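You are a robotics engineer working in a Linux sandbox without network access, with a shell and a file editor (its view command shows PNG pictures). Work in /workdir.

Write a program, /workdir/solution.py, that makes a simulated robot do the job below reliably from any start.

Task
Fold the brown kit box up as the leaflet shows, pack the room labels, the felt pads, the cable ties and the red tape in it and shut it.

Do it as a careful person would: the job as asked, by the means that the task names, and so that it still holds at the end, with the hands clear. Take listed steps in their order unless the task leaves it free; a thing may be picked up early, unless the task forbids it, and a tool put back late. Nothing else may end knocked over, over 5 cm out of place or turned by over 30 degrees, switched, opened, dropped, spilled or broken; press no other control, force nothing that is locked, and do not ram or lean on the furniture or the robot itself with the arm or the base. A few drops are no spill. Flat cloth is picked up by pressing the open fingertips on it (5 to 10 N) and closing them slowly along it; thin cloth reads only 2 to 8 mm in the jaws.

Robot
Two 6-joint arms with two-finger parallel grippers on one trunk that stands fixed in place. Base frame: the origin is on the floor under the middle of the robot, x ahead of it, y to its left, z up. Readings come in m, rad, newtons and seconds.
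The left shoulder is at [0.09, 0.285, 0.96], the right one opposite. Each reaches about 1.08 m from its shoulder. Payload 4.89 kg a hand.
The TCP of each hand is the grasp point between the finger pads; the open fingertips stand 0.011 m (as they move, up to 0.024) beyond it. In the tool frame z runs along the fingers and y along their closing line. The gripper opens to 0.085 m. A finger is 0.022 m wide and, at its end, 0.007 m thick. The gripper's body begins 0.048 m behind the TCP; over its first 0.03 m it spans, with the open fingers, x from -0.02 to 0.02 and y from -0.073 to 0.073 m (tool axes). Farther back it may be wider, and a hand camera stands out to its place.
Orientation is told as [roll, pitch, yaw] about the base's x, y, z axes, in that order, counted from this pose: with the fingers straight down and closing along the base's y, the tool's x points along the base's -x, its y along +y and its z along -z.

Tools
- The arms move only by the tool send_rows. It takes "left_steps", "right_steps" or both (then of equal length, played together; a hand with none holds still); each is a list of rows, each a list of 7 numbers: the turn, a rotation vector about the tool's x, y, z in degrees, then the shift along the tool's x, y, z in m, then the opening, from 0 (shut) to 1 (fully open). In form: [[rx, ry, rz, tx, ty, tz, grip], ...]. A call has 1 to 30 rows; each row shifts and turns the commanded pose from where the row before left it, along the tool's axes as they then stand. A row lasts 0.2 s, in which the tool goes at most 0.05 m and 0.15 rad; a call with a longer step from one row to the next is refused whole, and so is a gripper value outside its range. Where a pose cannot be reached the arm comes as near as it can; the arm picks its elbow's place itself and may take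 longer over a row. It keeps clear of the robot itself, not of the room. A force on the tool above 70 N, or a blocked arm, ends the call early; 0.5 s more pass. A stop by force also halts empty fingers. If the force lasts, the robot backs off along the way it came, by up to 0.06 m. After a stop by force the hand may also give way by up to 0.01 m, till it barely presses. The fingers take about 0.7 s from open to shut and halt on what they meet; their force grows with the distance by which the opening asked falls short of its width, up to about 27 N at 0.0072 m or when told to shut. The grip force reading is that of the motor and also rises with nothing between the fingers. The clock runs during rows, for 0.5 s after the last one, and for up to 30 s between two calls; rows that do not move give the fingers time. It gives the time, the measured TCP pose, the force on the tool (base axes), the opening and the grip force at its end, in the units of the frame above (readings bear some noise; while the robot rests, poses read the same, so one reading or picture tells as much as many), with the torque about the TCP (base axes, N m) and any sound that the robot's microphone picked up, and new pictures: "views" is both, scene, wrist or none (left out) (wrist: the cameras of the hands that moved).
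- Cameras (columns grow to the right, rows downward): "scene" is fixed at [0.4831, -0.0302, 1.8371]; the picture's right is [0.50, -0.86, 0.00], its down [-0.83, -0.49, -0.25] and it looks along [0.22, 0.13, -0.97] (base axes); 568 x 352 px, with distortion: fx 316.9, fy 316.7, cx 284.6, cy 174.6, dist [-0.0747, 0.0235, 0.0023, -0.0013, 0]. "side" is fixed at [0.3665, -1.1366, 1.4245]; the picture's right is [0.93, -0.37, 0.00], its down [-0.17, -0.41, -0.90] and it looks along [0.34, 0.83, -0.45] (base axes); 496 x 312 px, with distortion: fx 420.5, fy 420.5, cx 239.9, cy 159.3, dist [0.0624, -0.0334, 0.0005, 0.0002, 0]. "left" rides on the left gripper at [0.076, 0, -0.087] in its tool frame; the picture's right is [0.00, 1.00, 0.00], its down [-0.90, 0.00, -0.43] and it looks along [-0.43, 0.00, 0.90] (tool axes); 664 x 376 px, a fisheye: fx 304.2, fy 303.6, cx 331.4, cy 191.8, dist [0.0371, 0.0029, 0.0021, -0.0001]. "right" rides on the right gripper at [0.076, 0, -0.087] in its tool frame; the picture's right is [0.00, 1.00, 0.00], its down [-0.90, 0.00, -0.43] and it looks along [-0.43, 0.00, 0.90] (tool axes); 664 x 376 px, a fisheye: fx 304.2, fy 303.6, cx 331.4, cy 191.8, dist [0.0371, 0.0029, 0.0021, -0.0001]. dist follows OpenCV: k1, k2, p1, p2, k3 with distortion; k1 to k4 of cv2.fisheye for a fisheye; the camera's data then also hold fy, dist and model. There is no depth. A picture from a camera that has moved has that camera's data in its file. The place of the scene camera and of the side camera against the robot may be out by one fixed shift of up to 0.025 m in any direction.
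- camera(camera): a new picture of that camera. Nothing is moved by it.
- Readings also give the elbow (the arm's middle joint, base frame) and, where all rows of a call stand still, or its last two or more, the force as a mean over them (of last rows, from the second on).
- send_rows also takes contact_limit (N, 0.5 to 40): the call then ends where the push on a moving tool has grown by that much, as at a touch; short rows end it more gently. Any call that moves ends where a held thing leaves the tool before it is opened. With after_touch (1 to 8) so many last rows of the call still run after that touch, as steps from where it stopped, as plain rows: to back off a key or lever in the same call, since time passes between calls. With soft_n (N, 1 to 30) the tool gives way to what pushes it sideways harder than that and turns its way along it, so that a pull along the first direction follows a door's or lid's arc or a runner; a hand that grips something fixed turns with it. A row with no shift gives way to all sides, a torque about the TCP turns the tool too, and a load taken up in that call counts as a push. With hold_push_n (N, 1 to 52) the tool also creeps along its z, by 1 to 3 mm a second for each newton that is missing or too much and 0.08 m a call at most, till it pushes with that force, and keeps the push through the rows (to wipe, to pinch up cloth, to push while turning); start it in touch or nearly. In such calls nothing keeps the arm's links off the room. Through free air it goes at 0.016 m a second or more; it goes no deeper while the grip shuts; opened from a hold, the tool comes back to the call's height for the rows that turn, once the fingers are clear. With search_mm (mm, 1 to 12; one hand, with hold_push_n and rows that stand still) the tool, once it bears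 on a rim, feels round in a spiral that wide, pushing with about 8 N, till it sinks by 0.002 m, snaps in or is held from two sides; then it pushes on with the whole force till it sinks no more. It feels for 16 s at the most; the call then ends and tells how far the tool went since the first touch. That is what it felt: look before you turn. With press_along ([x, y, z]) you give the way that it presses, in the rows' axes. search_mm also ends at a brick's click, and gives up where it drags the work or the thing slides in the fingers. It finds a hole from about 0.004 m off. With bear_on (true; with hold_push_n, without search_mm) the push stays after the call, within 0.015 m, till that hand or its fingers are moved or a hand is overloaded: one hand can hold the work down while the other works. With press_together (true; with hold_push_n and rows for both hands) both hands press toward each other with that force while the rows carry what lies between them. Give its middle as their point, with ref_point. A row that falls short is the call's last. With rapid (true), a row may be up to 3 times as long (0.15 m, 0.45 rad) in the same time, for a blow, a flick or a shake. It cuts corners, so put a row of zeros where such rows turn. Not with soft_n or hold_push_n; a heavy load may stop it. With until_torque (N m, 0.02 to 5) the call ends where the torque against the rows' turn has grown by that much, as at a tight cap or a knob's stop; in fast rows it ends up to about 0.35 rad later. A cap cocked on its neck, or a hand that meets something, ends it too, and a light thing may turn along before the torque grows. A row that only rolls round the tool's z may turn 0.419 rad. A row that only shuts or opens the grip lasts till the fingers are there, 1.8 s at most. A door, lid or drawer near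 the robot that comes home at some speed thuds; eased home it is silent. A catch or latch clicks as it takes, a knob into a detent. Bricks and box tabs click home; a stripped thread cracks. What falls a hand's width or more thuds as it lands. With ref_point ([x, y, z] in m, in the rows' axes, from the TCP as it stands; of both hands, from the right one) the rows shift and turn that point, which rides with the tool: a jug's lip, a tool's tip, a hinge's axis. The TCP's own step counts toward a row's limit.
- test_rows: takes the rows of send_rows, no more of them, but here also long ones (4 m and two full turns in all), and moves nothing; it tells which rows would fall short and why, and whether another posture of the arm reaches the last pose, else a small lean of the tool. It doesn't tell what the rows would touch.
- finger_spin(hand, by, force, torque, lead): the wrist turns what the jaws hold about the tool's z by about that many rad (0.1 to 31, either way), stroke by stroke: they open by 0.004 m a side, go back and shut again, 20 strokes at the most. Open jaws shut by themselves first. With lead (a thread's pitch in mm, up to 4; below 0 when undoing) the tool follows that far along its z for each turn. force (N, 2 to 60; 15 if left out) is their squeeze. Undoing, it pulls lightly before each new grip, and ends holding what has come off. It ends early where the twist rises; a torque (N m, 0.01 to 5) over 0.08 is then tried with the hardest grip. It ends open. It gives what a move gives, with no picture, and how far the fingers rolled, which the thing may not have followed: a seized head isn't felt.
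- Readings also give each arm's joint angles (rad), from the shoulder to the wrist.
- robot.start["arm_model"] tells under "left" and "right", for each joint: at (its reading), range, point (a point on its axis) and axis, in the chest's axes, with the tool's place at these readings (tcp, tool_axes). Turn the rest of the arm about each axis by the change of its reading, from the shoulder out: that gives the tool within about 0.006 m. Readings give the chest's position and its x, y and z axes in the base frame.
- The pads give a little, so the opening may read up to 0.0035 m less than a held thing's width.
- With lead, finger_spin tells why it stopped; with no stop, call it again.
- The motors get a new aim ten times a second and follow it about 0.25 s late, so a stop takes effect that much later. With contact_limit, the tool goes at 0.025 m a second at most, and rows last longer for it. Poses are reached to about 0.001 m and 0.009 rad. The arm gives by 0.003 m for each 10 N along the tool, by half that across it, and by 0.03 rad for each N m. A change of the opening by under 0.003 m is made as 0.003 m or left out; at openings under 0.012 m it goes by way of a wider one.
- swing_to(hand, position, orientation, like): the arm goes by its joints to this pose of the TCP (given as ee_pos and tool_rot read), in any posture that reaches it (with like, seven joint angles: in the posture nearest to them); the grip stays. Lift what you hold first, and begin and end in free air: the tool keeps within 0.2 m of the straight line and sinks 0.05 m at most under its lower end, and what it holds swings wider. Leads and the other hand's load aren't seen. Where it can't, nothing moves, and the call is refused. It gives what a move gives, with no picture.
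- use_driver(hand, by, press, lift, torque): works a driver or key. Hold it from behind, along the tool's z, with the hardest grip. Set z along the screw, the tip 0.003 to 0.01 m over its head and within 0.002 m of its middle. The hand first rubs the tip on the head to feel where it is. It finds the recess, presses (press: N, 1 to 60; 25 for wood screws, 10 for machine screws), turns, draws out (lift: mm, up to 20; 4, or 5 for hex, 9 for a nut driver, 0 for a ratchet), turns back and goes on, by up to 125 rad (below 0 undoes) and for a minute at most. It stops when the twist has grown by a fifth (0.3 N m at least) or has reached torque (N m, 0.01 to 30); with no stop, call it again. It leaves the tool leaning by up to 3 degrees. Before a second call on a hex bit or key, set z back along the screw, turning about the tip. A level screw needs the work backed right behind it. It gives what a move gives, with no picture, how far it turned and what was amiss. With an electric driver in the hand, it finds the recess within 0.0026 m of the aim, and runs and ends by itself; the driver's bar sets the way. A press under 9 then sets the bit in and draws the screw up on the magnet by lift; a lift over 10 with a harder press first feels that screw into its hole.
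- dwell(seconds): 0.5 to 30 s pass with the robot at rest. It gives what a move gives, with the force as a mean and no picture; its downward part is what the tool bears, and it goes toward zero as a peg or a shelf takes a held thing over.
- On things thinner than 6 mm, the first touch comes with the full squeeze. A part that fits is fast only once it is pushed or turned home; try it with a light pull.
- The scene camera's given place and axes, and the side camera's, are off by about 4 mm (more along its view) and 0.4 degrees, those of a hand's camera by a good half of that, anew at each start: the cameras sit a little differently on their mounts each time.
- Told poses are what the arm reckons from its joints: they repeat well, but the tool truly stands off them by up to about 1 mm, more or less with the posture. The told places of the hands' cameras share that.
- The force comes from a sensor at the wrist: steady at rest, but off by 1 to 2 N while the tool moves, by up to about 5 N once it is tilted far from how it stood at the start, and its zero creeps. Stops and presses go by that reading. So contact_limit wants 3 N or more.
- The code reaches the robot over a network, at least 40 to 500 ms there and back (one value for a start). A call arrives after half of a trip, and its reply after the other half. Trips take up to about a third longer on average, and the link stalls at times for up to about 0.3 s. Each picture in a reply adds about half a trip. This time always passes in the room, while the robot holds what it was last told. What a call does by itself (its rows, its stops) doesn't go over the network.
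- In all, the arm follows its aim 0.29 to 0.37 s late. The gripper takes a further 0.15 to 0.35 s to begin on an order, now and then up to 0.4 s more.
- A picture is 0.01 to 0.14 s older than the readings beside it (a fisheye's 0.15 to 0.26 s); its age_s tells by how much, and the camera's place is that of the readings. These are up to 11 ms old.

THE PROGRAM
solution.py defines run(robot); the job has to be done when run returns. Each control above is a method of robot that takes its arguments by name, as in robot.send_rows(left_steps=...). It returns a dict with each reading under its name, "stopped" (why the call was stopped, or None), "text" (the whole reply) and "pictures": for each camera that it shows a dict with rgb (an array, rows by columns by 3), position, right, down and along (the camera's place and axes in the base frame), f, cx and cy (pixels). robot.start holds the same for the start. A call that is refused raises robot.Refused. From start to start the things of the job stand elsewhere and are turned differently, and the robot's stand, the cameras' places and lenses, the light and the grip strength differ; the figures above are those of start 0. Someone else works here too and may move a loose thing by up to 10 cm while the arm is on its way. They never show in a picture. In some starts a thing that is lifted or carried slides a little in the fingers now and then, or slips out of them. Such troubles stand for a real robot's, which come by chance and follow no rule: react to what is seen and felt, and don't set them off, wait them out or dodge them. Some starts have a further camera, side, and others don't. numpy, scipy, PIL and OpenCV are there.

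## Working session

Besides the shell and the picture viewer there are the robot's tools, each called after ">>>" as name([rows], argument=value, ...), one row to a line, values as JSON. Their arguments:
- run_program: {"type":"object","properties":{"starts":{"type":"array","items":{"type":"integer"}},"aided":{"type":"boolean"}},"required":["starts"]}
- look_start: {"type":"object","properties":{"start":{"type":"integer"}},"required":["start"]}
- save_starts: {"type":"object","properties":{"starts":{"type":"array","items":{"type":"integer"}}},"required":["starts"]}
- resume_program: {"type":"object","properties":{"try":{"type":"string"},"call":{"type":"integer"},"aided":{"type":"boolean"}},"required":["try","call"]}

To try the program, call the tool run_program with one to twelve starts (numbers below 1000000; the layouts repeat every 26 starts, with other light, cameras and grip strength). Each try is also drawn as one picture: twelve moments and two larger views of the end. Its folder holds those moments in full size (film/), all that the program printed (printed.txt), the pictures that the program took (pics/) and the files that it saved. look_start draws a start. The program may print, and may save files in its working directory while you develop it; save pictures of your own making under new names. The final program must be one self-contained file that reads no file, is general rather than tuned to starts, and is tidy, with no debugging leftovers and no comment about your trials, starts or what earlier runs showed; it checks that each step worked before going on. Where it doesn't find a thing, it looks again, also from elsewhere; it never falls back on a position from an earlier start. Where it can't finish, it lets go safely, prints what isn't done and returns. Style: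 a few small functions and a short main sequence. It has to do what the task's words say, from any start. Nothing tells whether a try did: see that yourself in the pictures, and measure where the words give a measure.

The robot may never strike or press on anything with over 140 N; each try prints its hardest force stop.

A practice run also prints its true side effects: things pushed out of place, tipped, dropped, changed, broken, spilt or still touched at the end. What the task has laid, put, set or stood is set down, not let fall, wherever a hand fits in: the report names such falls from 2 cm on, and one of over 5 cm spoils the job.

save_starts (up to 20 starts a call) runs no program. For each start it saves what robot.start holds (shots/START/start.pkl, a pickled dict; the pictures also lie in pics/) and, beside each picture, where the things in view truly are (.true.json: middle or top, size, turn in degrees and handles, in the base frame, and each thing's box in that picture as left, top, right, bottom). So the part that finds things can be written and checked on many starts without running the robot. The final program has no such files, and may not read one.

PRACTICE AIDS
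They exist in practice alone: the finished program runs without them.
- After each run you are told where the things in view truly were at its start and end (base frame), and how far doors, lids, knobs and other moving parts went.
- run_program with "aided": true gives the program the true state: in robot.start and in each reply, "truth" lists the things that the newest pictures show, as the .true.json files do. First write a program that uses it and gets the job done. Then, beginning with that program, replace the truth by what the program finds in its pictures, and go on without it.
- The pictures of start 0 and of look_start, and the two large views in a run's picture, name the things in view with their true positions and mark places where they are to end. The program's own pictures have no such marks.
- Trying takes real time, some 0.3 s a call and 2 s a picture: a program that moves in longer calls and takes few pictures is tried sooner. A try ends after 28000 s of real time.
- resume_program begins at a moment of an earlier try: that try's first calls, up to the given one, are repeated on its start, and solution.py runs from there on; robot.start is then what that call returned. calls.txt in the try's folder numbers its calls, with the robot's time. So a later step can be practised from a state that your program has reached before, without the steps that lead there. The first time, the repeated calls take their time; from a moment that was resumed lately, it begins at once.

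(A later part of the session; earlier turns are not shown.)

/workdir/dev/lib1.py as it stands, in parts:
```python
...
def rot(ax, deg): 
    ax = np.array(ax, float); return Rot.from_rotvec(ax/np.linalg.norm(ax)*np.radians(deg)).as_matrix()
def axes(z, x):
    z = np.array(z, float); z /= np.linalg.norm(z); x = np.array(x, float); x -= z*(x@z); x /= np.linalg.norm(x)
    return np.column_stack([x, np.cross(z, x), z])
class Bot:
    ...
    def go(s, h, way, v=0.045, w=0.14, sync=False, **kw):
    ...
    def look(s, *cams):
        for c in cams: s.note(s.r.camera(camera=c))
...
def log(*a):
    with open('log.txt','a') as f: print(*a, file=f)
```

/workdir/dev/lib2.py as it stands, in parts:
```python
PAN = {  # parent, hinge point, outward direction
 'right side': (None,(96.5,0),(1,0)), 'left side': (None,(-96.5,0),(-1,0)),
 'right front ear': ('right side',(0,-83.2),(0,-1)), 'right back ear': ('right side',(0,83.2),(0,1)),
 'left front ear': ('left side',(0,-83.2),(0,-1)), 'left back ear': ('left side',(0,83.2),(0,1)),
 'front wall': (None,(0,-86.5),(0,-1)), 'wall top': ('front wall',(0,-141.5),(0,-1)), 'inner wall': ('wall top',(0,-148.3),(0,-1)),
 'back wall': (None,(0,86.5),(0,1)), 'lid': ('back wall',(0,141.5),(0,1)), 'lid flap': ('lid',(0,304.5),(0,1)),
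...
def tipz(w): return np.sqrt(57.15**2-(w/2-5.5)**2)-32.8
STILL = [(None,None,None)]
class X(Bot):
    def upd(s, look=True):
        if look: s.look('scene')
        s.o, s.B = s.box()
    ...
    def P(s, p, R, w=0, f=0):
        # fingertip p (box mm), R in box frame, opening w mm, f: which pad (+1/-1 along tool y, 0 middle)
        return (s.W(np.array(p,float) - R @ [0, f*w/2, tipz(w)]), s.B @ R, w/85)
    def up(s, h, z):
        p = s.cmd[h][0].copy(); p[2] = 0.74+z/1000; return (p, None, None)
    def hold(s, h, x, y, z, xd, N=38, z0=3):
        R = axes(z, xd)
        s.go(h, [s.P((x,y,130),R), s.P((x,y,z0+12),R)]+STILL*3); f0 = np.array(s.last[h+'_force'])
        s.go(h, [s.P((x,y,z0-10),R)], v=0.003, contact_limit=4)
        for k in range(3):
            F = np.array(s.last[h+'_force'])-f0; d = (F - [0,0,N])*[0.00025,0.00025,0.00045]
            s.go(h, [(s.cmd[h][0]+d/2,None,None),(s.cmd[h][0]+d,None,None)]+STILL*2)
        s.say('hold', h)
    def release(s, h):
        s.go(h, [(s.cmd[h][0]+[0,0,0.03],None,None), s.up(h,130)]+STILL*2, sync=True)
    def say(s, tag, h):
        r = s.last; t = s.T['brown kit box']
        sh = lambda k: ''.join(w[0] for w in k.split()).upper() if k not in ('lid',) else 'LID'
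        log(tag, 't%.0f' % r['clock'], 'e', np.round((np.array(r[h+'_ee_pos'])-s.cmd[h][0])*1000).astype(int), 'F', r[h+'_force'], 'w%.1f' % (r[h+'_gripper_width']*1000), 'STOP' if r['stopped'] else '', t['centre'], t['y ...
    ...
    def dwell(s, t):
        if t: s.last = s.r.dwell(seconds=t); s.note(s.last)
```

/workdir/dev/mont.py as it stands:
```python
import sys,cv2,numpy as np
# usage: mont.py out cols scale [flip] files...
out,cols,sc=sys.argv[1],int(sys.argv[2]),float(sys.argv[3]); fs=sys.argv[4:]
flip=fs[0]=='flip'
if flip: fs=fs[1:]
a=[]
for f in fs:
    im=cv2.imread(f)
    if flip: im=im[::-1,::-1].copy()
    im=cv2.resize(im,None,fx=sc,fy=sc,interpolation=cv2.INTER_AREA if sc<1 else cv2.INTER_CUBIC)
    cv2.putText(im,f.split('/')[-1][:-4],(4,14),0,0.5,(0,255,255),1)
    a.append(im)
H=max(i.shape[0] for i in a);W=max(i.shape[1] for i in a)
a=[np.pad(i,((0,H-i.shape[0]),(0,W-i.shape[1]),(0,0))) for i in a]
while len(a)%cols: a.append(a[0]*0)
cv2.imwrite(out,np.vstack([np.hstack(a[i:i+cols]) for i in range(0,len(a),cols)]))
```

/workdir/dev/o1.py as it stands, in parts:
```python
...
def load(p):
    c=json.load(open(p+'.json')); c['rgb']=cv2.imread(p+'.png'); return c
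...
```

```bash
cd /workdir; cat > dev/lib3.py <<'E'
def cs(a): return np.array([0, np.cos(np.radians(a)), np.sin(np.radians(a))])
V = axes([0,0,-1],[1,0,0]); H = np.array([0,86.5,1.5])
class Y(X):
    def flap(s, h, name, y, xd, edge, top, pre=6, dwell=10, w2=35, lift=True):
        par, p, u = PAN[name]; u = np.array([*u,0.]); p = np.array([*p,1.5]); t = np.cross([0,0,1],u)
        p = p + y*np.abs(t); L = edge - abs(p@u)
        R = axes(-0.05*u-[0,0,1], xd); f = np.sign(R[:,1]@u)
        Z = np.array([0,0,1.])
        pt = lambda r, z, w=85: s.P(p+u*r+Z*(z-1.5), R, w, f)
        arc = lambda a, r, n=0, dz=0, w=85: pt(r*np.cos(np.radians(a))+n*np.sin(np.radians(a)), 1.5+dz+r*np.sin(np.radians(a))-n*np.cos(np.radians(a)), w)
        s.go(h, [pt(L+8,110), pt(L+8,12)])
        if lift:
            for k in range(3):
                s.go(h, [pt(L+7,4), pt(L+6,-3)]+[pt(r,-3) for r in np.linspace(L+3,L-pre,3)]+STILL*2); s.say('edge', h)
                s.go(h, [pt(L-pre,10)]+STILL*3); s.say('lift', h)
                if (s.B@u)@s.last[h+'_force'] > 2.5: break
                s.go(h, [pt(L+8,12)], views='scene'); s.upd(0)
            else: raise SystemError('no lift')
            s.go(h, [arc(a,L-pre,0,-2) for a in range(18,61,6)]); s.say('60', h)
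        else: s.go(h, [pt(L+8,5), pt(L-12,5)]+[arc(a,L-11,1.5) for a in (20,35,50,60)], v=0.02)
        s.go(h, [arc(a,L-9.5,1.5,0,w) for a, w in zip(np.linspace(70,top,14), np.interp(np.linspace(70,top,14),[80,130],[85,w2]))]+STILL*2); s.dwell(dwell); s.say('over', h)
        s.go(h, [arc(a,L-9.5,1.5,0,w2) for a in np.linspace(top,top*0.5,7)]+[pt(L*np.cos(np.radians(top*0.5))+12,55,w2), pt(L*np.cos(np.radians(top*0.5))+12,110,w2)], views='wrist'); s.say('free', h)
    def grab_front(s):
        s.go('left', [s.P((0,-83,110),V,40), s.P((0,-83,25),V,40)]+STILL*2+[s.P((0,-83,25),V,0)]+STILL*5); s.say('fw','left')
    def drop_front(s):
        s.go('left', [s.P((0,-83,25),V,30)]+STILL*3+[s.P((0,-83,160),V,30)]); s.say('out','left')
    def back(s, h='right'):
        u = np.array([0,1.,0]); Z = np.array([0,0,1.])
        R = axes(-0.05*u-Z, [1,0,0]); f = np.sign(R[:,1]@u)
        pt = lambda y, z: s.P((0,y,z), R, 85, f)
        s.go(h, [pt(357,110), pt(357,12)])
        for k in range(3):
            s.go(h, [pt(356,4), pt(355,-3)]+[pt(r,-3) for r in np.linspace(352,343,3)]+STILL*2); s.say('edge', h)
            s.go(h, [pt(343,10)]+STILL*3); s.say('lift', h)
            if (s.B@u)@s.last[h+'_force'] > 2: break
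            s.go(h, [pt(357,12)], views='scene'); s.upd(0)
        else: raise SystemError('no lift')
        arc = lambda a, r, dz=0: pt(304.5+r*np.cos(np.radians(a)), 1.5+dz+r*np.sin(np.radians(a)))
        s.go(h, [arc(a,38.5,-2) for a in range(18,61,6)]+STILL*2); s.say('arc', h)
        pv = lambda y, z, w: s.P((0,y,z), V, w, f)
        s.go(h, [pv(326,26,70), pv(320,22,40), pv(312,20,15), pv(306,20,0)]+STILL*4, v=0.01); s.say('pinch', h)
        def carry(a, g=0):
            t = a/6; R = rot([1,0,0], t) @ V
            return s.P(H+216.5*cs(a) - R[:,2]*18.5, R, g)
        for a in (30,60,90):
            s.go(h, [carry(x) for x in np.linspace(a-24,a,5)]+STILL*2); s.say('carry', h)
        s.look('side', 'scene'); s.say('up', h)
        s.go(h, [carry(x) for x in np.linspace(84,0,15)]+STILL*2, views='wrist'); s.say('down', h)
    def raise_lid(s):
        Q = axes(-cs(45), [1,0,0]); f = np.sign(Q[1,1])
        def tip(bw, lid, r): return s.P(H+55*cs(bw)+r*cs(bw+lid)-2.5*cs(bw+lid+90), Q, 85, f)
        def wedge(bw, lid): return s.P(H+55*cs(bw)+163*cs(bw+lid)-2*cs(135)-22*cs(45), Q, 85, f)
        s.go('right', [s.P((0,380,150),Q,85,f), s.P((0,360,7),Q,85,f), s.P((0,300,7),Q,85,f)]+STILL*2, v=0.03); s.say('under','right')
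        s.go('right', [wedge(bw,lid) for bw, lid in ((12,0),(20,3),(28,6),(36,9))]+[tip(bw,10,r) for bw,r in ((45,135),(55,125),(65,115),(75,105),(82,100),(90,100))]+[tip(90,15,100)], v=0.03)
        s.dwell(8); s.say('dwell','right')
        s.go('right', [tip(bw,0,100) for bw in (90,75,60,45)]+[s.P((0,340,90),Q,85,f)], views='both'); s.say('back','right')
    def pack(s):
        for name, x, y, w, turn in (('felt pads',-42,27,45,0),('red tape',-35,-32,54,90),('room labels',42,27,45,0),('cable ties',42,-32,30,0)):
            t = s.T[name]; yaw = (t['yaw']-90)%180+90 if name != 'red tape' else 180
            if name == 'red tape': yaw = 90
            a = np.radians(yaw); G = axes([0,0,-1],[np.cos(a),np.sin(a),0]); c = np.array(t['centre'])
            at = lambda z, g: (np.array([c[0],c[1],0.744+(z+tipz(w))/1000]), G, g/85)
            s.go('left', [s.up('left',170), at(120,w+24), at(6,w+24)]+STILL*2+[at(6,0)]+STILL*4); s.say('grip '+name,'left')
            R = rot([0,0,1],-turn) @ V
            put = lambda z, g: (s.P((x,y,z),R,w)[0], s.B@R, g/85)
            s.go('left', [at(110,0), put(110,0), put(30,0)]); s.go('left', [put(9.5,0)]+STILL*2, v=0.01); s.say('put','left')
            s.go('left', [put(9.5,w+9)]+STILL*3+[put(120,w+9)], views='wrist'); s.say('free','left')
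            log(name, np.round(s.B.T@(np.array(s.T[name]['centre'])-s.o)*1000), s.T[name]['yaw'])
E
cat > dev/e13.py <<'E'
def run(robot):
    b = Y(robot); b.upd()
    b.hide=('right back ear','left back ear','right front ear','left front ear','front wall','wall top','inner wall','right side','left side')
    b.grab_front()
    b.release('right'); b.go('right', [b.P((0,330,150), V)], views='both'); b.upd(0)
    b.back()
    b.drop_front(); b.look('side','scene'); b.say('tipped?','left')
    b.hold('left', 0, 175, [0,0.55,-1], [0,-1,0])
    b.go('right', [(None,None,0.6)]+STILL*3+[b.up('right',130)], views='both'); b.say('let go','right')
    b.flap('right', 'left lid wing', 266, [0,1,0], 140, 156)
    b.flap('right', 'right lid wing', 266, [0,1,0], 140, 156)
    b.flap('right', 'lid flap', 0, [1,0,0], 349, 105, dwell=0, lift=False, w2=60)
    b.release('left'); b.upd(); b.look('side'); b.say('lid free','left')
    b.go('left', [b.up('left',150)]); b.grab_front(); b.raise_lid(); b.drop_front(); b.upd(); b.look('left')
    b.pack(); b.upd(); b.look('side')
E
cat dev/lib1.py dev/lib2.py dev/lib3.py dev/e13.py > solution.py
```

```text
(no output)
```

>>> resume_program(try="030_start14", call=114, aided=true)

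```text
start 14: the program ran to its end; ended at 502 s after 73 calls; force stops 0; side effects: none; picture: runs/037_start14/film.png
truly, at the start (base frame, m): brown kit box middle [0.792, -0.118, 0.741], turned 177.0 degrees; room labels middle [0.895, 0.31, 0.753], turned -87.0 degrees; brown kit box inside top [0.791, -0.12, 0.743], turned 177.0 degrees; felt pads middle [0.828, 0.255, 0.754], turned -95.0 degrees; cable ties middle [0.7, 0.295, 0.753], turned -88.0 degrees; red tape middle [0.767, 0.32, 0.753], turned -90.0 degrees; brown kit box right back ear middle [0.662, -0.224, 0.741], turned to 0.0 degrees (shut 90.0, open 0.0); brown kit box right side middle [0.668, -0.112, 0.741], turned to 0.0 degrees (shut 90.0, open 0.0); brown kit box right lid wing middle [0.666, -0.339, 0.741], turned to 0.0 degrees (shut 90.0, open 0.0); brown kit box right front ear middle [0.674, 0.001, 0.741], turned to -0.0 degrees (shut 90.0, open 0.0); goods tray middle [0.8, 0.285, 0.746], turned -90.0 degrees
truly, at the end (base frame, m): brown kit box middle [0.738, -0.056, 0.741], turned 178.0 degrees; room labels middle [0.696, -0.082, 0.752], turned -2.0 degrees; brown kit box inside top [0.738, -0.057, 0.743], turned 178.0 degrees; felt pads middle [0.778, -0.084, 0.753], turned 178.0 degrees; cable ties middle [0.698, -0.023, 0.752], turned -2.0 degrees; red tape middle [0.774, -0.026, 0.752], turned -92.0 degrees; brown kit box lid flap middle [0.727, -0.33, 0.881], turned to 3.8 degrees (shut 90.0, open 0.0); brown kit box wall top middle [0.741, 0.028, 0.797], turned to 86.0 degrees (shut 90.0, open 0.0); brown kit box right front ear middle [0.674, 0.03, 0.769], turned to 89.6 degrees (shut 90.0, open 0.0); brown kit box right side middle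 [0.641, -0.052, 0.769], turned to 89.3 degrees (shut 90.0, open 0.0); brown kit box inner wall middle [0.741, 0.024, 0.77], turned to 93.3 degrees (shut 90.0, open 0.0); brown kit box lid middle [0.73, -0.255, 0.808], turned to 33.0 degrees (shut 90.0, open 0.0); brown kit box front wall middle [0.741, 0.031, 0.769], turned to 89.5 degrees (shut 90.0, open 0.0); brown kit box right back ear middle [0.667, -0.138, 0.769], turned to 86.7 degrees (shut 90.0, open 0.0); brown kit box left lid wing middle [0.823, -0.247, 0.826], turned to 89.5 degrees (shut 90.0, open 0.0); brown kit box right lid wing middle [0.638, -0.239, 0.826], turned to 89.3 degrees (shut 90.0, open 0.0)
truly, parts that move: brown kit box right back ear turns from 90 (shut) to 0 (open) degrees: 0 at the start, 0 to 86.7 on the way, 86.7 at the end; brown kit box right side turns from 90 (shut) to 0 (open) degrees: 0 at the start, 0 to 89.5 on the way, 89.3 at the end; brown kit box right lid wing turns from 90 (shut) to 0 (open) degrees: 0 at the start, 0 to 149.7 on the way, 89.3 at the end; brown kit box right front ear turns from 90 (shut) to 0 (open) degrees: -0 at the start, -0 to 90 on the way, 89.6 at the end; brown kit box back wall turns from 90 (shut) to 0 (open) degrees: 0 at the start, -0.2 to 10.8 on the way, 10.8 at the end; brown kit box left back ear turns from 90 (shut) to 0 (open) degrees: 85.2 at the start, 85.1 to 85.5 on the way, 85.5 at the end; brown kit box wall top turns from 90 (shut) to 0 (open) degrees: 90.4 at the start, 86 to 90.4 on the way, 86 at the end; brown kit box left side turns from 90 (shut) to 0 (open) degrees: 89.5 at the start, 89.3 to 89.5 on the way, 89.3 at the end
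```

```bash
cd /workdir; dev/lg 200
```

```text
runs/037_start14
fw t302 e [-1  0  0] F [-0.8, 0.0, -0.8] w9.5  [0.738, -0.059, 0.742] 178.0 0  
edge t311 e [ 1 -4  2] F [0.2, -10.4, 6.5] w85.8  [0.738, -0.056, 0.742] 178.0 0  
lift t313 e [ 1 -3  0] F [1.0, -7.4, 0.4] w85.8  [0.739, -0.055, 0.742] 178.0 0 LID=2 
arc t316 e [ 1 -4  3] F [0.0, -9.9, 7.5] w85.8  [0.739, -0.054, 0.742] 178.0 0 LF=51 
pinch t318 e [  2 -11  18] F [-4.5, -30.3, 38.1] w0.7  [0.74, -0.048, 0.743] 178.0 1 LF=56 
!! stopped in row 4 (right hand): the held thing left the tool; the comma 
carry t321 e [0 0 0] F [1.2, 0.5, 0.6] w0.0  [0.738, -0.059, 0.742] 178.0 0 LF=35 
carry t323 e [0 0 0] F [1.2, 0.0, 0.0] w0.0  [0.738, -0.059, 0.742] 178.0 0 LF=35 
carry t325 e [1 0 0] F [1.5, 0.0, 0.0] w0.0  [0.738, -0.059, 0.742] 178.0 0 LF=35 
up t325 e [1 0 0] F [1.5, 0.0, 0.0] w0.0  [0.738, -0.059, 0.742] 178.0 0 LF=35 
down t330 e [0 0 0] F [1.3, 0.1, 0.5] w0.0  [0.738, -0.059, 0.742] 178.0 0 LF=35 
out t332 e [-1  1  0] F [-0.4, -0.1, -1.2] w30.4  [0.738, -0.059, 0.742] 178.0 0 LF=35 
tipped? t332 e [-1  1  0] F [-0.4, -0.1, -1.2] w30.4  [0.738, -0.059, 0.742] 178.0 0 LF=35 
hold t343 e [ 3 -1 22] F [-1.4, -0.2, 35.1] w0.0  [0.738, -0.059, 0.741] 178.0 0 LF=35 
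let go t347 e [0 1 0] F [1.5, -0.2, 0.0] w51.4  [0.738, -0.059, 0.742] 178.0 0 LF=35 
edge t353 e [ 4 -1  3] F [14.6, -1.3, 1.1] w85.8  [0.739, -0.059, 0.742] 178.0 0 LF=35 
lift t354 e [ 3 -1  1] F [10.9, -1.3, -1.1] w85.8  [0.739, -0.059, 0.742] 178.0 0 LF=35 LLW=13 
60 t357 e [ 3 -1  4] F [8.9, -1.9, 3.3] w85.8  [0.739, -0.059, 0.742] 178.0 0 LF=35 LLW=58 
over t372 e [1 0 3] F [1.4, 0.5, 3.6] w36.0  [0.739, -0.059, 0.742] 178.0 0 LF=35 LLW=150 
free t374 e [-1  1  1] F [1.0, 0.1, -0.5] w36.0  [0.739, -0.059, 0.742] 178.0 0 LF=35 LLW=90 
edge t379 e [-4  0  1] F [-9.8, 1.0, 4.0] w85.8  [0.739, -0.059, 0.742] 178.0 0 LF=35 LLW=90 
lift t381 e [-2  0 -1] F [-4.7, -0.1, -1.8] w85.1  [0.739, -0.059, 0.742] 178.0 0 RLW=13 LF=35 LLW=90 
60 t383 e [-3  0  2] F [-7.2, -0.4, 4.8] w85.8  [0.739, -0.059, 0.742] 178.0 0 RLW=58 LF=35 LLW=90 
over t398 e [0 0 2] F [1.0, 0.8, 4.3] w35.7  [0.739, -0.059, 0.742] 178.0 0 RLW=150 LF=35 LLW=90 
free t401 e [0 0 1] F [2.0, 0.3, -0.4] w35.3  [0.739, -0.059, 0.742] 178.0 0 RLW=89 LF=35 LLW=90 
over t410 e [0 0 1] F [1.7, -3.1, -0.6] w73.1  [0.739, -0.059, 0.742] 178.0 0 RLW=89 LF=101 LLW=90 
free t413 e [0 0 2] F [1.4, -0.1, -0.1] w60.5  [0.739, -0.059, 0.742] 178.0 0 RLW=89 LF=52 LLW=90 
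lid free t415 e [0 0 0] F [0.2, -0.3, -1.2] w0.0  [0.738, -0.058, 0.742] 178.0 0 RLW=89 LF=52 LLW=90 
fw t422 e [0 1 0] F [-0.4, 0.2, -0.3] w9.5  [0.738, -0.058, 0.742] 178.0 0 RLW=89 LF=51 LLW=90 
under t426 e [0 1 1] F [1.1, 0.0, -1.0] w85.1  [0.738, -0.057, 0.742] 178.0 0 LID=2 RLW=89 LF=52 LLW=90 
dwell t439 e [-1  1  2] F [0.8, -0.9, 2.0] w86.1  [0.738, -0.057, 0.741] 178.0 0 LID=79 RLW=97 LF=-6 LLW=97 
back t442 e [0 2 2] F [0.4, 0.7, -0.4] w85.1  [0.738, -0.058, 0.742] 178.0 0 LID=33 RLW=89 LF=4 LLW=90 
out t445 e [0 0 0] F [-0.5, 0.3, -1.1] w30.4  [0.738, -0.058, 0.741] 178.0 0 LID=33 RLW=89 LF=4 LLW=90 
grip felt pads t452 e [0 1 1] F [-0.2, 0.3, -0.5] w44.1  [0.738, -0.058, 0.741] 178.0 0 BW=11 LID=33 RLW=89 LF=4 LLW=90 
put t457 e [0 0 0] F [-0.5, 0.3, -0.4] w44.1  [0.738, -0.058, 0.741] 178.0 0 BW=11 LID=33 RLW=89 LF=4 LLW=90 
free t460 e [ 0  1 -1] F [-0.3, 0.3, -0.9] w53.9  [0.738, -0.058, 0.741] 178.0 0 BW=11 LID=33 RLW=89 LF=4 LLW=90 
felt pads [-41.  27.  13.] 178.0
grip red tape t466 e [0 1 1] F [-0.5, 0.2, -0.6] w53.9  [0.738, -0.058, 0.741] 178.0 0 BW=11 LID=33 RLW=89 LF=4 LLW=90 
put t471 e [0 0 1] F [-0.3, 0.2, -0.5] w53.9  [0.738, -0.058, 0.741] 178.0 0 BW=11 LID=33 RLW=89 LF=4 LLW=90 
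free t473 e [1 1 0] F [-0.5, 0.0, -1.0] w62.6  [0.738, -0.058, 0.741] 178.0 0 BW=11 LID=33 RLW=89 LF=4 LLW=90 
red tape [-35. -32.  12.] -92.0
grip room labels t479 e [0 1 1] F [-0.3, 0.4, 0.0] w44.8  [0.738, -0.058, 0.741] 178.0 0 BW=11 LID=33 RLW=89 LF=4 LLW=90 
put t484 e [0 0 1] F [-0.6, 0.3, -0.7] w44.8  [0.738, -0.058, 0.741] 178.0 0 BW=11 LID=33 RLW=89 LF=4 LLW=90 
free t487 e [0 0 0] F [-0.3, 0.0, -0.7] w53.9  [0.738, -0.058, 0.741] 178.0 0 BW=11 LID=33 RLW=89 LF=4 LLW=90 
room labels [41. 27. 12.] -2.0
grip cable ties t493 e [0 0 1] F [-0.4, 0.3, 0.3] w29.7  [0.738, -0.058, 0.741] 178.0 0 BW=11 LID=33 RLW=89 LF=4 LLW=90 
put t499 e [0 0 1] F [-1.1, 0.8, 0.1] w29.7  [0.738, -0.058, 0.741] 178.0 0 BW=11 LID=33 RLW=89 LF=4 LLW=90 
free t501 e [0 0 0] F [-0.6, 0.6, -0.5] w39.2  [0.738, -0.056, 0.741] 178.0 0 BW=11 LID=33 RLW=89 LF=4 LLW=90 
cable ties [ 41. -34.  12.] -2.0
187 501.7 s camera
```

```bash
cd /workdir; python3 - <<'E'
s=open('dev/lib3.py').read()
s=s.replace("""        s.go(h, [pv(326,26,70), pv(320,22,40), pv(312,20,15), pv(306,20,0)]+STILL*4, v=0.01); s.say('pinch', h)
""","""        s.go(h, [pv(306+35*np.cos(np.radians(a)),1.5+35*np.sin(np.radians(a)),w) for a, w in ((68,85),(76,70),(84,55),(90,40))]+[pv(307,20,30)]+STILL+[pv(306,20,0)]+STILL*4, v=0.01); s.say('pinch', h)
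""")
a=s.index("    def grab_front"); b=s.index("    def back(")
s=s[:a]+'''    def grab_front(s, x=0, lean=0):
        R = rot([0,1,0], lean) @ V; s.front_at = lambda w, d=0: s.P(np.array([x,-83,28])-R[:,2]*d, R, w)
        s.go('left', [s.front_at(40,110), s.front_at(40)]+STILL*2+[s.front_at(0)]+STILL*5); s.say('fw','left')
    def drop_front(s):
        s.go('left', [s.front_at(28)]+STILL*3+[s.front_at(28,130)]); s.say('out','left')
'''+s[b:]
a=s.index("    def raise_lid"); b=s.index("    def pack(")
s=s[:a]+'''    def raise_lid(s):
        Q = axes(-cs(50), [0,1,0]); up = cs(140)
        def tip(bw, lid, r): return s.P(H+55*cs(bw)+r*cs(bw+lid)-2*cs(bw+lid+90)-11*up, Q)
        def wedge(bw, lid): return s.P(H+55*cs(bw)+163*cs(bw+lid)-13*up-20*cs(50), Q)
        s.go('right', [s.P((0,380,150),Q), s.P((0,360,9),Q), s.P((0,318,9),Q)]+STILL*2, v=0.03); s.say('under','right')
        s.go('right', [wedge(bw,lid) for bw, lid in ((9,0),(20,3),(28,6),(36,9))]+STILL*2, v=0.03); s.say('wedge','right')
        s.go('right', [tip(bw,10,r) for bw,r in ((45,140),(55,135),(65,130),(75,125),(82,120),(90,120))]+[tip(90,25,120), tip(90,38,120)], v=0.03)
        s.dwell(8); s.say('dwell','right')
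        s.go('right', [tip(90,20,120)]+[tip(bw,10,120) for bw in (90,75,60,45)]+[s.P((0,340,130),Q)], views='both'); s.say('back','right')
    def shut(s):
        s.grab_front(45, 45)
        Hl = H+[0,0,55]
        def upper(bw, lid, r, el):
            Q = axes(-cs(el), [1,0,0]); e = bw+lid
            return s.P(H+55*cs(bw)+r*cs(e)-(2+7*max(0,np.sin(np.radians(el+90-e))))*cs(e+90), Q, 85, -np.sign(Q[1,1]))
        def lower(el, y=89, z=48):
            Q = axes(-cs(el), [1,0,0]); return s.P((0,y,z), Q, 85, np.sign(Q[1,1]))
        Q = axes(-cs(30), [1,0,0])
        s.go('right', [s.P((0,330,150),Q,85), upper(40,10,100,30)]+STILL); s.say('behind','right')
        s.go('right', [upper(*q) for q in ((55,12,100,30),(70,14,95,35),(82,16,90,40),(90,22,85,45),(90,35,80,50),(90,48,78,54))]+[lower(57)]+STILL*2, v=0.02, views='wrist'); s.say('straddle','right')
        s.drop_front(); s.look('side','scene'); s.say('left off','right')
        T = axes(-cs(103), [0,-1,0])
        def K(phi, be): return s.P(Hl+163*cs(180-phi)+28*cs(180-phi+be)+1.5*cs(90-phi+be)-11*cs(13), T)
        s.go('left', [s.P((60,-150,190),T), K(32,25)]+STILL*2, views='wrist'); s.say('over flap','left')
        for q in ((28,55),(27,70),(27,85),(27,98),(25,106),(20,106),(16,106),(13,106)):
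            s.go('left', [K(*q)]+STILL*2, v=0.008); s.say('tuck %d %d' % q,'left')
        s.go('right', [lower(68)]+STILL*2, w=0.05); s.say('follow','right')
        s.go('left', [s.P((0,-105,70),T), s.P((0,-105,125),T), s.P((0,-55,125),T)]+STILL*2, v=0.02, views='both'); s.say('off','left')
        for z in (85,75,65,60,57,54):
            s.go('left', [s.P((0,-55,z+2.5),T)]+STILL*2, v=0.01); s.say('press %d' % z,'left')
        s.go('left', [s.P((0,-55,65),T), s.P((0,-130,170),T)]+STILL*2, v=0.02, views='both'); s.say('left free','left')
        s.go('right', [lower(68,100,55), lower(68,160,150)]+STILL*2, v=0.02, views='both'); s.say('right free','right')
        s.dwell(20); s.look('side','scene'); s.say('end','right')
'''+s[b:]
s=s.replace("('room labels',42,27,45,0),('cable ties',42,-32,30,0)","('room labels',42,29,45,0),('cable ties',42,-28,30,0)")
open('dev/lib3.py','w').write(s)
s=open('dev/e13.py').read()
s=s.replace("b.grab_front(); b.raise_lid()","b.grab_front(45,45); b.raise_lid()").replace("b.look('side')\n","b.look('side'); b.shut()\n")
open('dev/e13.py','w').write(s)
E
tail -3 dev/e13.py; cat dev/lib1.py dev/lib2.py dev/lib3.py dev/e13.py > solution.py
```

```text
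    b.release('left'); b.upd(); b.look('side'); b.say('lid free','left')
    b.go('left', [b.up('left',150)]); b.grab_front(45,45); b.raise_lid(); b.drop_front(); b.upd(); b.look('left')
    b.pack(); b.upd(); b.look('side'); b.shut()
```

>>> resume_program(try="030_start14", call=114, aided=true)

```text
start 14: the program ran to its end; ended at 578 s after 102 calls; force stops 0; side effects: none; picture: runs/038_start14/film.png
truly, at the start (base frame, m): brown kit box middle [0.792, -0.118, 0.741], turned 177.0 degrees; room labels middle [0.895, 0.31, 0.753], turned -87.0 degrees; brown kit box inside top [0.791, -0.12, 0.743], turned 177.0 degrees; felt pads middle [0.828, 0.255, 0.754], turned -95.0 degrees; cable ties middle [0.7, 0.295, 0.753], turned -88.0 degrees; red tape middle [0.767, 0.32, 0.753], turned -90.0 degrees; brown kit box right back ear middle [0.662, -0.224, 0.741], turned to 0.0 degrees (shut 90.0, open 0.0); brown kit box right side middle [0.668, -0.112, 0.741], turned to 0.0 degrees (shut 90.0, open 0.0); brown kit box right lid wing middle [0.666, -0.339, 0.741], turned to 0.0 degrees (shut 90.0, open 0.0); brown kit box right front ear middle [0.674, 0.001, 0.741], turned to -0.0 degrees (shut 90.0, open 0.0); goods tray middle [0.8, 0.285, 0.746], turned -90.0 degrees
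truly, at the end (base frame, m): brown kit box middle [0.737, -0.057, 0.741], turned 178.0 degrees; brown kit box wall top middle [0.74, 0.027, 0.797], turned to 83.9 degrees (shut 90.0, open 0.0); brown kit box back wall middle [0.734, -0.144, 0.769], turned to 87.8 degrees (shut 90.0, open 0.0); brown kit box lid middle [0.737, -0.064, 0.794], turned to 93.7 degrees (shut 90.0, open 0.0); brown kit box front wall middle [0.74, 0.03, 0.769], turned to 89.5 degrees (shut 90.0, open 0.0); brown kit box inner wall middle [0.74, 0.023, 0.77], turned to 95.4 degrees (shut 90.0, open 0.0); brown kit box lid flap middle [0.739, 0.018, 0.769], turned to 86.1 degrees (shut 90.0, open 0.0); brown kit box right lid wing middle [0.645, -0.058, 0.773], turned to 89.5 degrees (shut 90.0, open 0.0); brown kit box right side middle [0.64, -0.053, 0.769], turned to 89.5 degrees (shut 90.0, open 0.0); brown kit box left side middle [0.834, -0.06, 0.769], turned to 89.5 degrees (shut 90.0, open 0.0); goods tray middle [0.8, 0.285, 0.746], turned -90.0 degrees; leaflet middle [1.082, -0.103, 0.873], turned -89.0 degrees
truly, parts that move: brown kit box right back ear turns from 90 (shut) to 0 (open) degrees: 0 at the start, 0 to 90.1 on the way, 89.5 at the end; brown kit box right side turns from 90 (shut) to 0 (open) degrees: 0 at the start, 0 to 89.5 on the way, 89.5 at the end; brown kit box right lid wing turns from 90 (shut) to 0 (open) degrees: 0 at the start, 0 to 151.4 on the way, 89.5 at the end; brown kit box right front ear turns from 90 (shut) to 0 (open) degrees: -0 at the start, -0 to 90 on the way, 89.6 at the end; brown kit box back wall turns from 90 (shut) to 0 (open) degrees: 0 at the start, -0.2 to 90.5 on the way, 87.8 at the end; brown kit box left back ear turns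 from 90 (shut) to 0 (open) degrees: 85.2 at the start, 85.1 to 90.1 on the way, 90 at the end; brown kit box wall top turns from 90 (shut) to 0 (open) degrees: 90.4 at the start, 83.9 to 90.4 on the way, 83.9 at the end; brown kit box left side turns from 90 (shut) to 0 (open) degrees: 89.5 at the start, 89.2 to 89.5 on the way, 89.5 at the end
```

```bash
cd /workdir; dev/lg 200 | grep -v -E "^(grip|put|edge|60 )" | sed 's/RLW=\(89\|90\|91\) //; s/LLW=\(89\|90\|91\) //'
```

```text
runs/038_start14
fw t302 e [0 0 0] F [-0.4, 0.1, -0.8] w9.5  [0.737, -0.059, 0.742] 178.0 0  
lift t313 e [ 0 -3  0] F [0.9, -7.3, 0.7] w85.8  [0.738, -0.055, 0.742] 178.0 0 LID=2 
arc t316 e [ 1 -4  3] F [-0.3, -9.3, 6.2] w85.8  [0.738, -0.054, 0.742] 178.0 0 LF=51 
pinch t319 e [ 2 -7 24] F [-9.4, -18.2, 49.6] w0.0  [0.738, -0.054, 0.742] 178.0 0 LF=70 
!! stopped in row 4 (right hand): the held thing left the tool; the comma 
carry t322 e [-1  0  0] F [0.8, 0.0, 0.4] w0.0  [0.737, -0.059, 0.742] 178.0 0 LF=40 
carry t325 e [-1  0  0] F [1.2, -0.7, -0.2] w0.0  [0.737, -0.059, 0.742] 178.0 0 LF=40 
carry t327 e [-1  0  0] F [0.9, -0.3, -0.1] w0.0  [0.737, -0.059, 0.742] 178.0 0 LF=40 
up t327 e [-1  0  0] F [0.9, -0.3, -0.1] w0.0  [0.737, -0.059, 0.742] 178.0 0 LF=40 
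down t331 e [0 0 0] F [1.3, -0.3, 0.2] w0.0  [0.737, -0.059, 0.742] 178.0 0 LF=40 
out t334 e [-1  0 -1] F [-0.8, 0.2, -1.1] w28.3  [0.737, -0.059, 0.742] 178.0 0 LF=40 
tipped? t334 e [-1  0 -1] F [-0.8, 0.2, -1.1] w28.3  [0.737, -0.059, 0.742] 178.0 0 LF=40 
hold t345 e [ 3 -1 22] F [-0.7, 0.1, 34.9] w0.0  [0.737, -0.059, 0.741] 178.0 0 LF=40 
let go t349 e [0 1 0] F [1.3, 0.4, 0.5] w51.4  [0.737, -0.059, 0.742] 178.0 0 LF=35 
lift t356 e [ 3 -1  0] F [10.8, -0.5, -1.3] w85.8  [0.738, -0.059, 0.742] 178.0 0 LF=35 LLW=13 
over t374 e [0 0 2] F [1.6, 0.8, 2.8] w35.3  [0.738, -0.059, 0.742] 178.0 0 LF=35 LLW=152 
free t376 e [-1  1  0] F [0.5, 0.3, -0.1] w35.3  [0.738, -0.059, 0.742] 178.0 0 LF=35 
lift t383 e [-2  0 -2] F [-5.1, -0.4, -3.2] w85.1  [0.738, -0.059, 0.742] 178.0 0 RLW=14 LF=35 
over t400 e [0 0 2] F [0.9, 0.9, 3.7] w35.3  [0.738, -0.059, 0.742] 178.0 0 RLW=151 LF=35 
free t403 e [0 1 1] F [0.9, 0.3, -0.3] w35.3  [0.738, -0.059, 0.742] 178.0 0 LF=35 
over t413 e [1 0 1] F [1.3, -3.1, -0.9] w73.1  [0.738, -0.059, 0.742] 178.0 0 LF=101 
free t415 e [0 1 1] F [1.1, 0.4, -0.5] w60.5  [0.738, -0.059, 0.742] 178.0 0 LF=52 
lid free t417 e [0 0 0] F [0.3, -0.5, -1.0] w0.0  [0.737, -0.058, 0.741] 178.0 0 LF=51 
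fw t424 e [0 0 0] F [-2.1, -0.8, 2.0] w9.5  [0.736, -0.058, 0.742] 178.0 0 LF=51 
under t430 e [0 0 1] F [0.7, -0.1, -0.4] w0.0  [0.736, -0.058, 0.742] 178.0 0 LID=2 LF=52 
wedge t433 e [0 1 1] F [0.3, -0.3, -0.7] w0.0  [0.737, -0.058, 0.744] 178.0 1 LID=13 LF=51 
dwell t444 e [-1  1  0] F [0.9, -0.3, -0.4] w0.0  [0.736, -0.058, 0.742] 178.0 0 BW=90 LID=37 LF=51 
back t448 e [0 1 2] F [0.9, 1.1, 0.1] w0.0  [0.736, -0.059, 0.742] 178.0 0 BW=43 LID=18 LF=51 
out t450 e [ 1  0 -1] F [-1.2, -1.4, 1.6] w28.3  [0.736, -0.058, 0.741] 178.0 0 BW=42 LID=18 LF=51 
free t465 e [ 0  0 -1] F [-0.2, 0.1, -0.4] w53.9  [0.736, -0.058, 0.741] 178.0 0 BW=42 LID=18 LF=51 
felt pads [-43.  28.  13.] 178.0
free t478 e [1 0 0] F [-0.3, 0.1, -0.5] w62.6  [0.736, -0.058, 0.741] 178.0 0 BW=42 LID=18 LF=51 
red tape [-36. -32.  12.] -92.0
free t492 e [0 0 0] F [-0.5, 0.3, 0.0] w53.9  [0.736, -0.058, 0.741] 178.0 0 BW=42 LID=18 LF=51 
room labels [41. 29. 12.] -2.0
free t506 e [0 0 0] F [-0.4, 0.4, -0.7] w39.2  [0.736, -0.058, 0.741] 178.0 0 BW=42 LID=18 LF=51 
cable ties [ 41. -28.  12.] -2.0
fw t511 e [1 0 0] F [-1.9, -1.1, 1.6] w9.5  [0.736, -0.058, 0.742] 178.0 0 BW=42 LID=17 LF=51 
behind t515 e [0 0 0] F [0.7, 0.4, -0.6] w85.1  [0.736, -0.058, 0.742] 178.0 0 BW=42 LID=17 LF=51 
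straddle t519 e [0 0 0] F [1.7, -1.5, 2.7] w85.8  [0.736, -0.058, 0.741] 178.0 0 BW=90 LID=61 RLW=111 LF=51 
out t522 e [ 1  0 -1] F [-1.3, -0.7, 1.6] w28.3  [0.736, -0.057, 0.741] 178.0 0 BW=90 LID=62 LF=51 
left off t522 e [-1  0  0] F [1.3, -1.1, 0.1] w85.1  [0.736, -0.057, 0.741] 178.0 0 BW=90 LID=61 LF=51 
over flap t526 e [ 1 -1  0] F [-0.2, 0.5, -0.9] w0.0  [0.736, -0.057, 0.741] 178.0 0 BW=90 LID=61 LF=51 
tuck 28 55 t528 e [0 0 0] F [-0.2, 0.5, 0.2] w0.0  [0.736, -0.057, 0.741] 178.0 0 BW=90 LID=62 LF=54 
tuck 27 70 t530 e [1 0 0] F [0.5, 0.2, -0.2] w0.0  [0.736, -0.058, 0.741] 178.0 0 BW=86 LID=69 LF=59 
tuck 27 85 t531 e [1 1 0] F [-0.9, 2.2, 0.8] w0.0  [0.737, -0.058, 0.741] 178.0 0 BW=86 LID=69 LF=72 
tuck 27 98 t532 e [1 1 1] F [0.6, 3.2, 1.2] w0.0  [0.736, -0.058, 0.741] 178.0 0 BW=85 LID=69 LF=85 
tuck 25 106 t534 e [1 1 1] F [0.4, 3.8, 0.9] w0.0  [0.737, -0.058, 0.741] 178.0 0 BW=85 LID=71 LF=95 
tuck 20 106 t535 e [1 1 0] F [-0.2, 3.1, 0.3] w0.0  [0.737, -0.058, 0.741] 178.0 0 BW=86 LID=75 LF=95 
tuck 16 106 t537 e [1 1 0] F [0.4, 3.0, 0.4] w0.0  [0.737, -0.059, 0.741] 178.0 0 BW=86 LID=78 LF=95 
tuck 13 106 t538 e [1 1 0] F [-0.8, 3.0, 0.2] w0.0  [0.736, -0.059, 0.741] 178.0 0 BW=87 LID=81 LF=94 
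follow t540 e [ 0  0 -1] F [0.9, -3.3, -1.3] w85.1  [0.737, -0.058, 0.742] 178.0 0 BW=87 LID=81 LF=95 
off t543 e [ 0  1 -1] F [0.1, 0.3, -1.0] w0.0  [0.737, -0.058, 0.742] 178.0 0 BW=87 LID=81 LF=93 
press 85 t545 e [0 1 0] F [0.1, 0.3, 0.8] w0.0  [0.737, -0.058, 0.742] 178.0 0 BW=87 LID=83 LF=93 
press 75 t546 e [0 1 0] F [0.3, 0.2, -0.5] w0.0  [0.737, -0.058, 0.742] 178.0 0 BW=87 LID=87 LF=91 
press 65 t548 e [1 1 0] F [0.2, 0.4, 0.5] w0.0  [0.737, -0.058, 0.742] 178.0 0 BW=88 LID=90 LF=89 
press 60 t549 e [0 1 0] F [-0.2, 0.4, -0.2] w0.0  [0.737, -0.058, 0.742] 178.0 0 BW=88 LID=92 LF=88 
press 57 t550 e [1 1 0] F [0.1, 0.2, 0.6] w0.0  [0.737, -0.058, 0.742] 178.0 0 BW=88 LID=93 LF=87 
press 54 t552 e [0 0 0] F [-0.3, -0.1, 0.4] w0.0  [0.737, -0.058, 0.742] 178.0 0 BW=88 LID=94 LF=86 
left free t554 e [1 1 0] F [-0.3, 0.5, -1.0] w0.0  [0.737, -0.057, 0.741] 178.0 0 BW=88 LID=94 LF=86 
right free t557 e [0 2 0] F [1.2, 0.6, -0.4] w85.1  [0.737, -0.057, 0.741] 178.0 0 BW=88 LID=94 LF=86 
end t578 e [0 2 0] F [0.8, 0.7, -0.5] w85.1  [0.737, -0.057, 0.741] 178.0 0 BW=88 LID=94 LF=86 
216 578.3 s camera
```

```bash
cd /workdir; cat dev/ls.py; python3 dev/ls.py; python3 dev/mont.py view/m0.png 2 1.1 shots/3/pics/000_scene.png shots/24/pics/000_scene.png shots/3/pics/000_side.png shots/24/pics/000_side.png
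```

```text
import json,glob
for s in range(26):
    T={}
    for f in glob.glob(f'shots/{s}/pics/*.true.json'):
        for t in json.load(open(f))['things']: T[t['name']]=t
    b=T.get('brown kit box'); tr=T.get('goods tray')
    print(s,b and (b['centre'][:2],b['yaw']), tr and (tr['centre'][:2],tr['yaw']), len(glob.glob(f'shots/{s}/pics/*side.png')))
0 ([0.773, -0.065], 152.0) ([0.8, 0.285], -90.0) 1
1 ([0.831, 0.005], 179.0) None 1
2 ([0.763, -0.087], 165.0) ([0.772, 0.322], -84.0) 1
3 ([0.459, -0.62], 159.0) None 1
4 ([0.788, -0.102], -156.0) None 1
5 ([0.816, 0.022], -174.0) ([0.776, 0.317], -89.0) 1
6 ([0.823, -0.036], 156.0) ([0.739, 0.393], 8.0) 1
7 ([0.796, -0.054], -175.0) ([0.783, 0.329], -91.0) 1
8 ([0.805, -0.023], 165.0) None 1
9 ([0.829, -0.036], 145.0) ([0.773, 0.377], -93.0) 1
10 ([0.83, -0.028], 156.0) ([0.788, 0.315], -83.0) 1
11 ([0.822, -0.13], 170.0) None 1
12 ([0.803, 0.038], 179.0) None 1
13 ([0.791, 0.053], 160.0) ([0.839, 0.366], -87.0) 1
14 ([0.792, -0.118], 177.0) ([0.8, 0.285], -90.0) 1
15 ([0.767, -0.038], -162.0) ([0.791, 0.305], -85.0) 1
16 ([0.788, -0.033], 164.0) ([0.779, 0.412], -13.0) 1
17 ([0.784, -0.031], -159.0) ([0.761, 0.367], -84.0) 1
18 ([0.81, -0.044], -161.0) ([0.761, 0.31], -83.0) 1
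19 ([0.746, -0.049], -176.0) ([0.79, 0.326], -91.0) 1
20 ([0.779, 0.016], 161.0) ([0.8, 0.385], -90.0) 1
21 ([0.765, 0.047], 180.0) None 1
22 ([0.796, -0.082], 164.0) ([0.8, 0.285], -90.0) 1
23 ([0.811, -0.09], 172.0) ([0.8, 0.285], -90.0) 1
24 ([0.464, -0.622], 123.0) None 1
25 ([0.808, -0.068], 154.0) ([0.738, 0.339], -169.0) 1
```

View /workdir/view/m0.png

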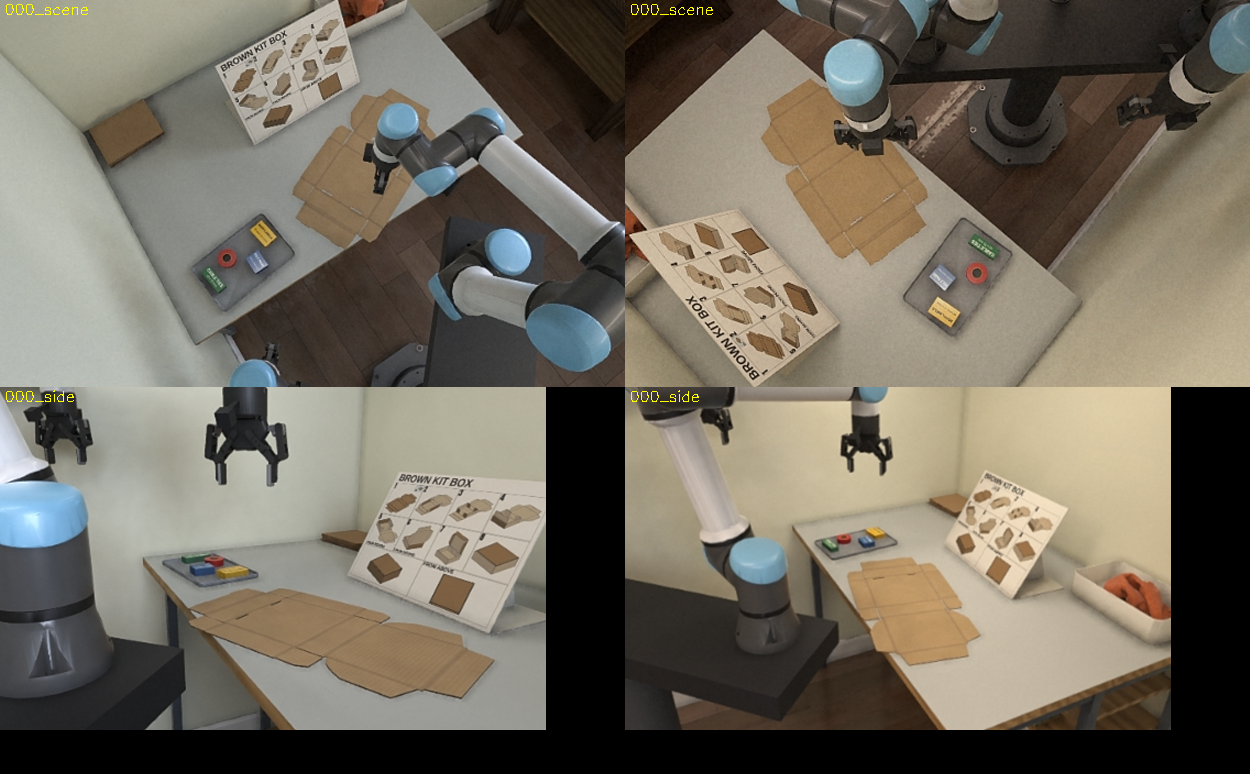

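```bash
cd /workdir; grep -l -i drag dev/*.py runs/*/solution.py | head; for f in dev/e1.py dev/e2.py; do echo "== $f"; cat $f | cut -c1-200 | head -30; done; ls runs; python3 - <<'E'
import pickle
s=pickle.load(open('shots/3/start.pkl','rb'))
print([k for k in s]); print(s['arm_model']['left']); print({k:v for k,v in s['pictures']['left'].items() if k!='rgb'})
E
```

```text
runs/007_start1/solution.py
== dev/e1.py
def run(robot):
    b = Bot(robot)
    b.go('left', [([0.5,0.45,1.1], None, None)])
    for p, rpy in [([0.95,-0.1,1.05],[0,-1.1,0]), ([1.03,-0.02,1.04],[0,-1.1,0]), ([1.03,-0.2,1.04],[0,-1.1,0]),
                   ([1.02,-0.2,0.95],[0,-1.1,0]), ([1.02,-0.02,0.95],[0,-1.1,0]), ([0.99,-0.1,0.88],[0,-1.1,0])]:
        r = b.go('right', [(p, rpy2R(rpy), None)], views='wrist', contact_limit=None) if False else b.go('right', [(p, rpy2R(rpy), None)], views='wrist')
        print(p, rpy, r['right_ee_pos'], r['right_tool_rot'])
== dev/e2.py
def run(robot):
    b = Bot(robot); o, B = b.box()
    W = lambda x,y,z: o + B @ np.array([x,y,z])/1000
    RL = axes([0.3,-0.3,-1], [-1,1,0])
    b.go('left', [(W(-20,-50,120), RL, 0.0), (W(-20,-50,40), None, None)])
    r = b.go('left', [(W(-20,-50,15), None, None)], v=0.003, contact_limit=4)
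    b.go('left', [(b.cmd['left'][0]-[0,0,0.016], None, None)], v=0.002, views='scene'); b.say('press', 'left')
    RR = axes(B @ [-0.05,0,-1], B @ [0,1,0])
    sg = np.sign(RR[:,1] @ B[:,0])
    Y = 50
    tip = lambda x,y,z: W(x,y,z) - RR @ [0, sg*0.0426, 0.011]
    pt = lambda a, r, n=0: tip(96.5+r*np.cos(np.radians(a))+n*np.sin(np.radians(a)), Y, 1.5+r*np.sin(np.radians(a))-n*np.cos(np.radians(a)))
    b.go('right', [(tip(160,Y,100), RR, 1), (tip(160,Y,12), None, None)])
    for pre, dz, da in ((3,2,2),(5,2,2),(7,2,2),(5,2,5),(5,4,3),(5,3,3)):
        o, B = b.box()
        top = 24 if dz != 3 else 60
        way = [(tip(158,Y,3),None,None),(tip(158,Y,-dz),None,None),(None,None,None)]+[(tip(x,Y,-dz),None,None) for x in np.linspace(156,151-pre,5)]+[(None,None,None)]*2
        b.go('right', way); b.say(f'pre{pre} dz{dz} da{da}', 'right')
        b.go('right', [(pt(a,54.5-pre)-[0,0,0.0015+dz/1000],None,None) for a in range(da,top+1,da)]+[(None,None,None)]*2, views='wrist'); b.say('   up', 'right')
        if top < 30: b.go('right', [(b.cmd['right'][0]+B@[0.02,0,0], None, None), (tip(165,Y,12), None, None)], views='wrist'); b.say('   off', 'right')
    o, B = b.box()
    def fold(a0, a, hold=0):
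        b.go('right', [(pt(a0,45,1.5),None,None)]+[(pt(x,45,1.5),None,None) for x in range(a0,a+1,5)]+[(None,None,None)]*3, v=0.01, views='wrist'); b.say(f'a{a}', 'right')
        if hold:
            b.last = robot.dwell(seconds=hold); b.look('right'); b.say('held', 'right')
        b.go('right', [(pt(x,45,1.5),None,None) for x in range(a,a-51,-10)]+[(None,None,None)]*2, v=0.01, views='wrist'); b.say('free', 'right')
    b.go('right', [(tip(160,Y,35),None,None),(tip(160,Y,15),None,None)], v=0.01, views='wrist'); b.say('free', 'right')
    fold(25,90); fold(45,90); fold(45,90,30); fold(45,110); fold(60,125); fold(75,140); fold(90,155)
    b.last = robot.dwell(seconds=30); b.look('scene'); b.say('later', 'right')
003_start0
004_start0
005_start1
006_start1
006_start12
006_start21
007_start1
008_start1
009_start1
010_start1
011_start1
012_start1
013_start19
014_start14
014_start19
015_start19
016_start14
016_start7
017_start14
018_start14
019_start14
020_start14
021_start14
022_start14
023_start14
024_start14
025_start14
026_start14
027_start14
028_start14
029_start14
030_start14
031_start14
032_start14
033_start14
034_start14
035_start14
036_start14
037_start14
038_start14
['stopped', 'text', 'clock', 'left_ee_pos', 'left_tool_rot', 'left_force', 'left_moment', 'left_gripper_width', 'left_finger_force', 'left_joint angles', 'left_elbow', 'right_ee_pos', 'right_tool_rot', 'right_force', 'right_moment', 'right_gripper_width', 'right_finger_force', 'right_joint angles', 'right_elbow', 'chest position', 'chest axes', 'pictures', 'arm_model']
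{'at': [0.51627, 0.40073, 0.0, 1.35228, 1.75301, 1.5708, 0.51644], 'range': [[-2.96706, 2.96706], [-1.65806, 1.95477], [0.0, 0.0], [0.03491, 2.86234], [-1.15192, 4.76475], [-2.96706, 2.96706], [-3.05433, 3.05433]], 'point': [[0.06, 0.42, 0.0], [-0.0081, 0.3, 0.0], [-0.0081, 0.3, 0.0], [0.2007, 0.3321, 0.3913], [0.536, 0.1418, 0.3203], [0.4733, 0.0313, 0.3203], [0.5603, -0.018, 0.2203]], 'axis': [[0.0, 0.0, -1.0], [0.4936, 0.8697, 0.0], [0.0, 0.0, 0.0], [0.4936, 0.8697, 0.0], [-0.4936, -0.8697, 0.0], [0.8697, -0.4936, 0.0], [0.0, 0.0, 1.0]], 'slides': [False, False, False, False, False, False, False], 'tcp': [0.5603, -0.018, 0.0782], 'tool_axes': [[-1.0, -0.0002, 0.0], [-0.0002, 1.0, 0.0], [0.0, 0.0, -1.0]]}
{'position': array([ 0.4846, -0.0177,  1.125 ]), 'right': array([ 6.e-04,  1.e+00, -3.e-04]), 'down': array([ 9.027e-01, -4.000e-04,  4.302e-01]), 'along': array([ 4.302e-01, -5.000e-04, -9.027e-01]), 'f': 304.2, 'cx': 331.4, 'cy': 191.8, 'fy': 303.6, 'dist': array([ 0.0371,  0.0029,  0.0021, -0.0001]), 'model': 'fisheye', 'age_s': 0.187}
```

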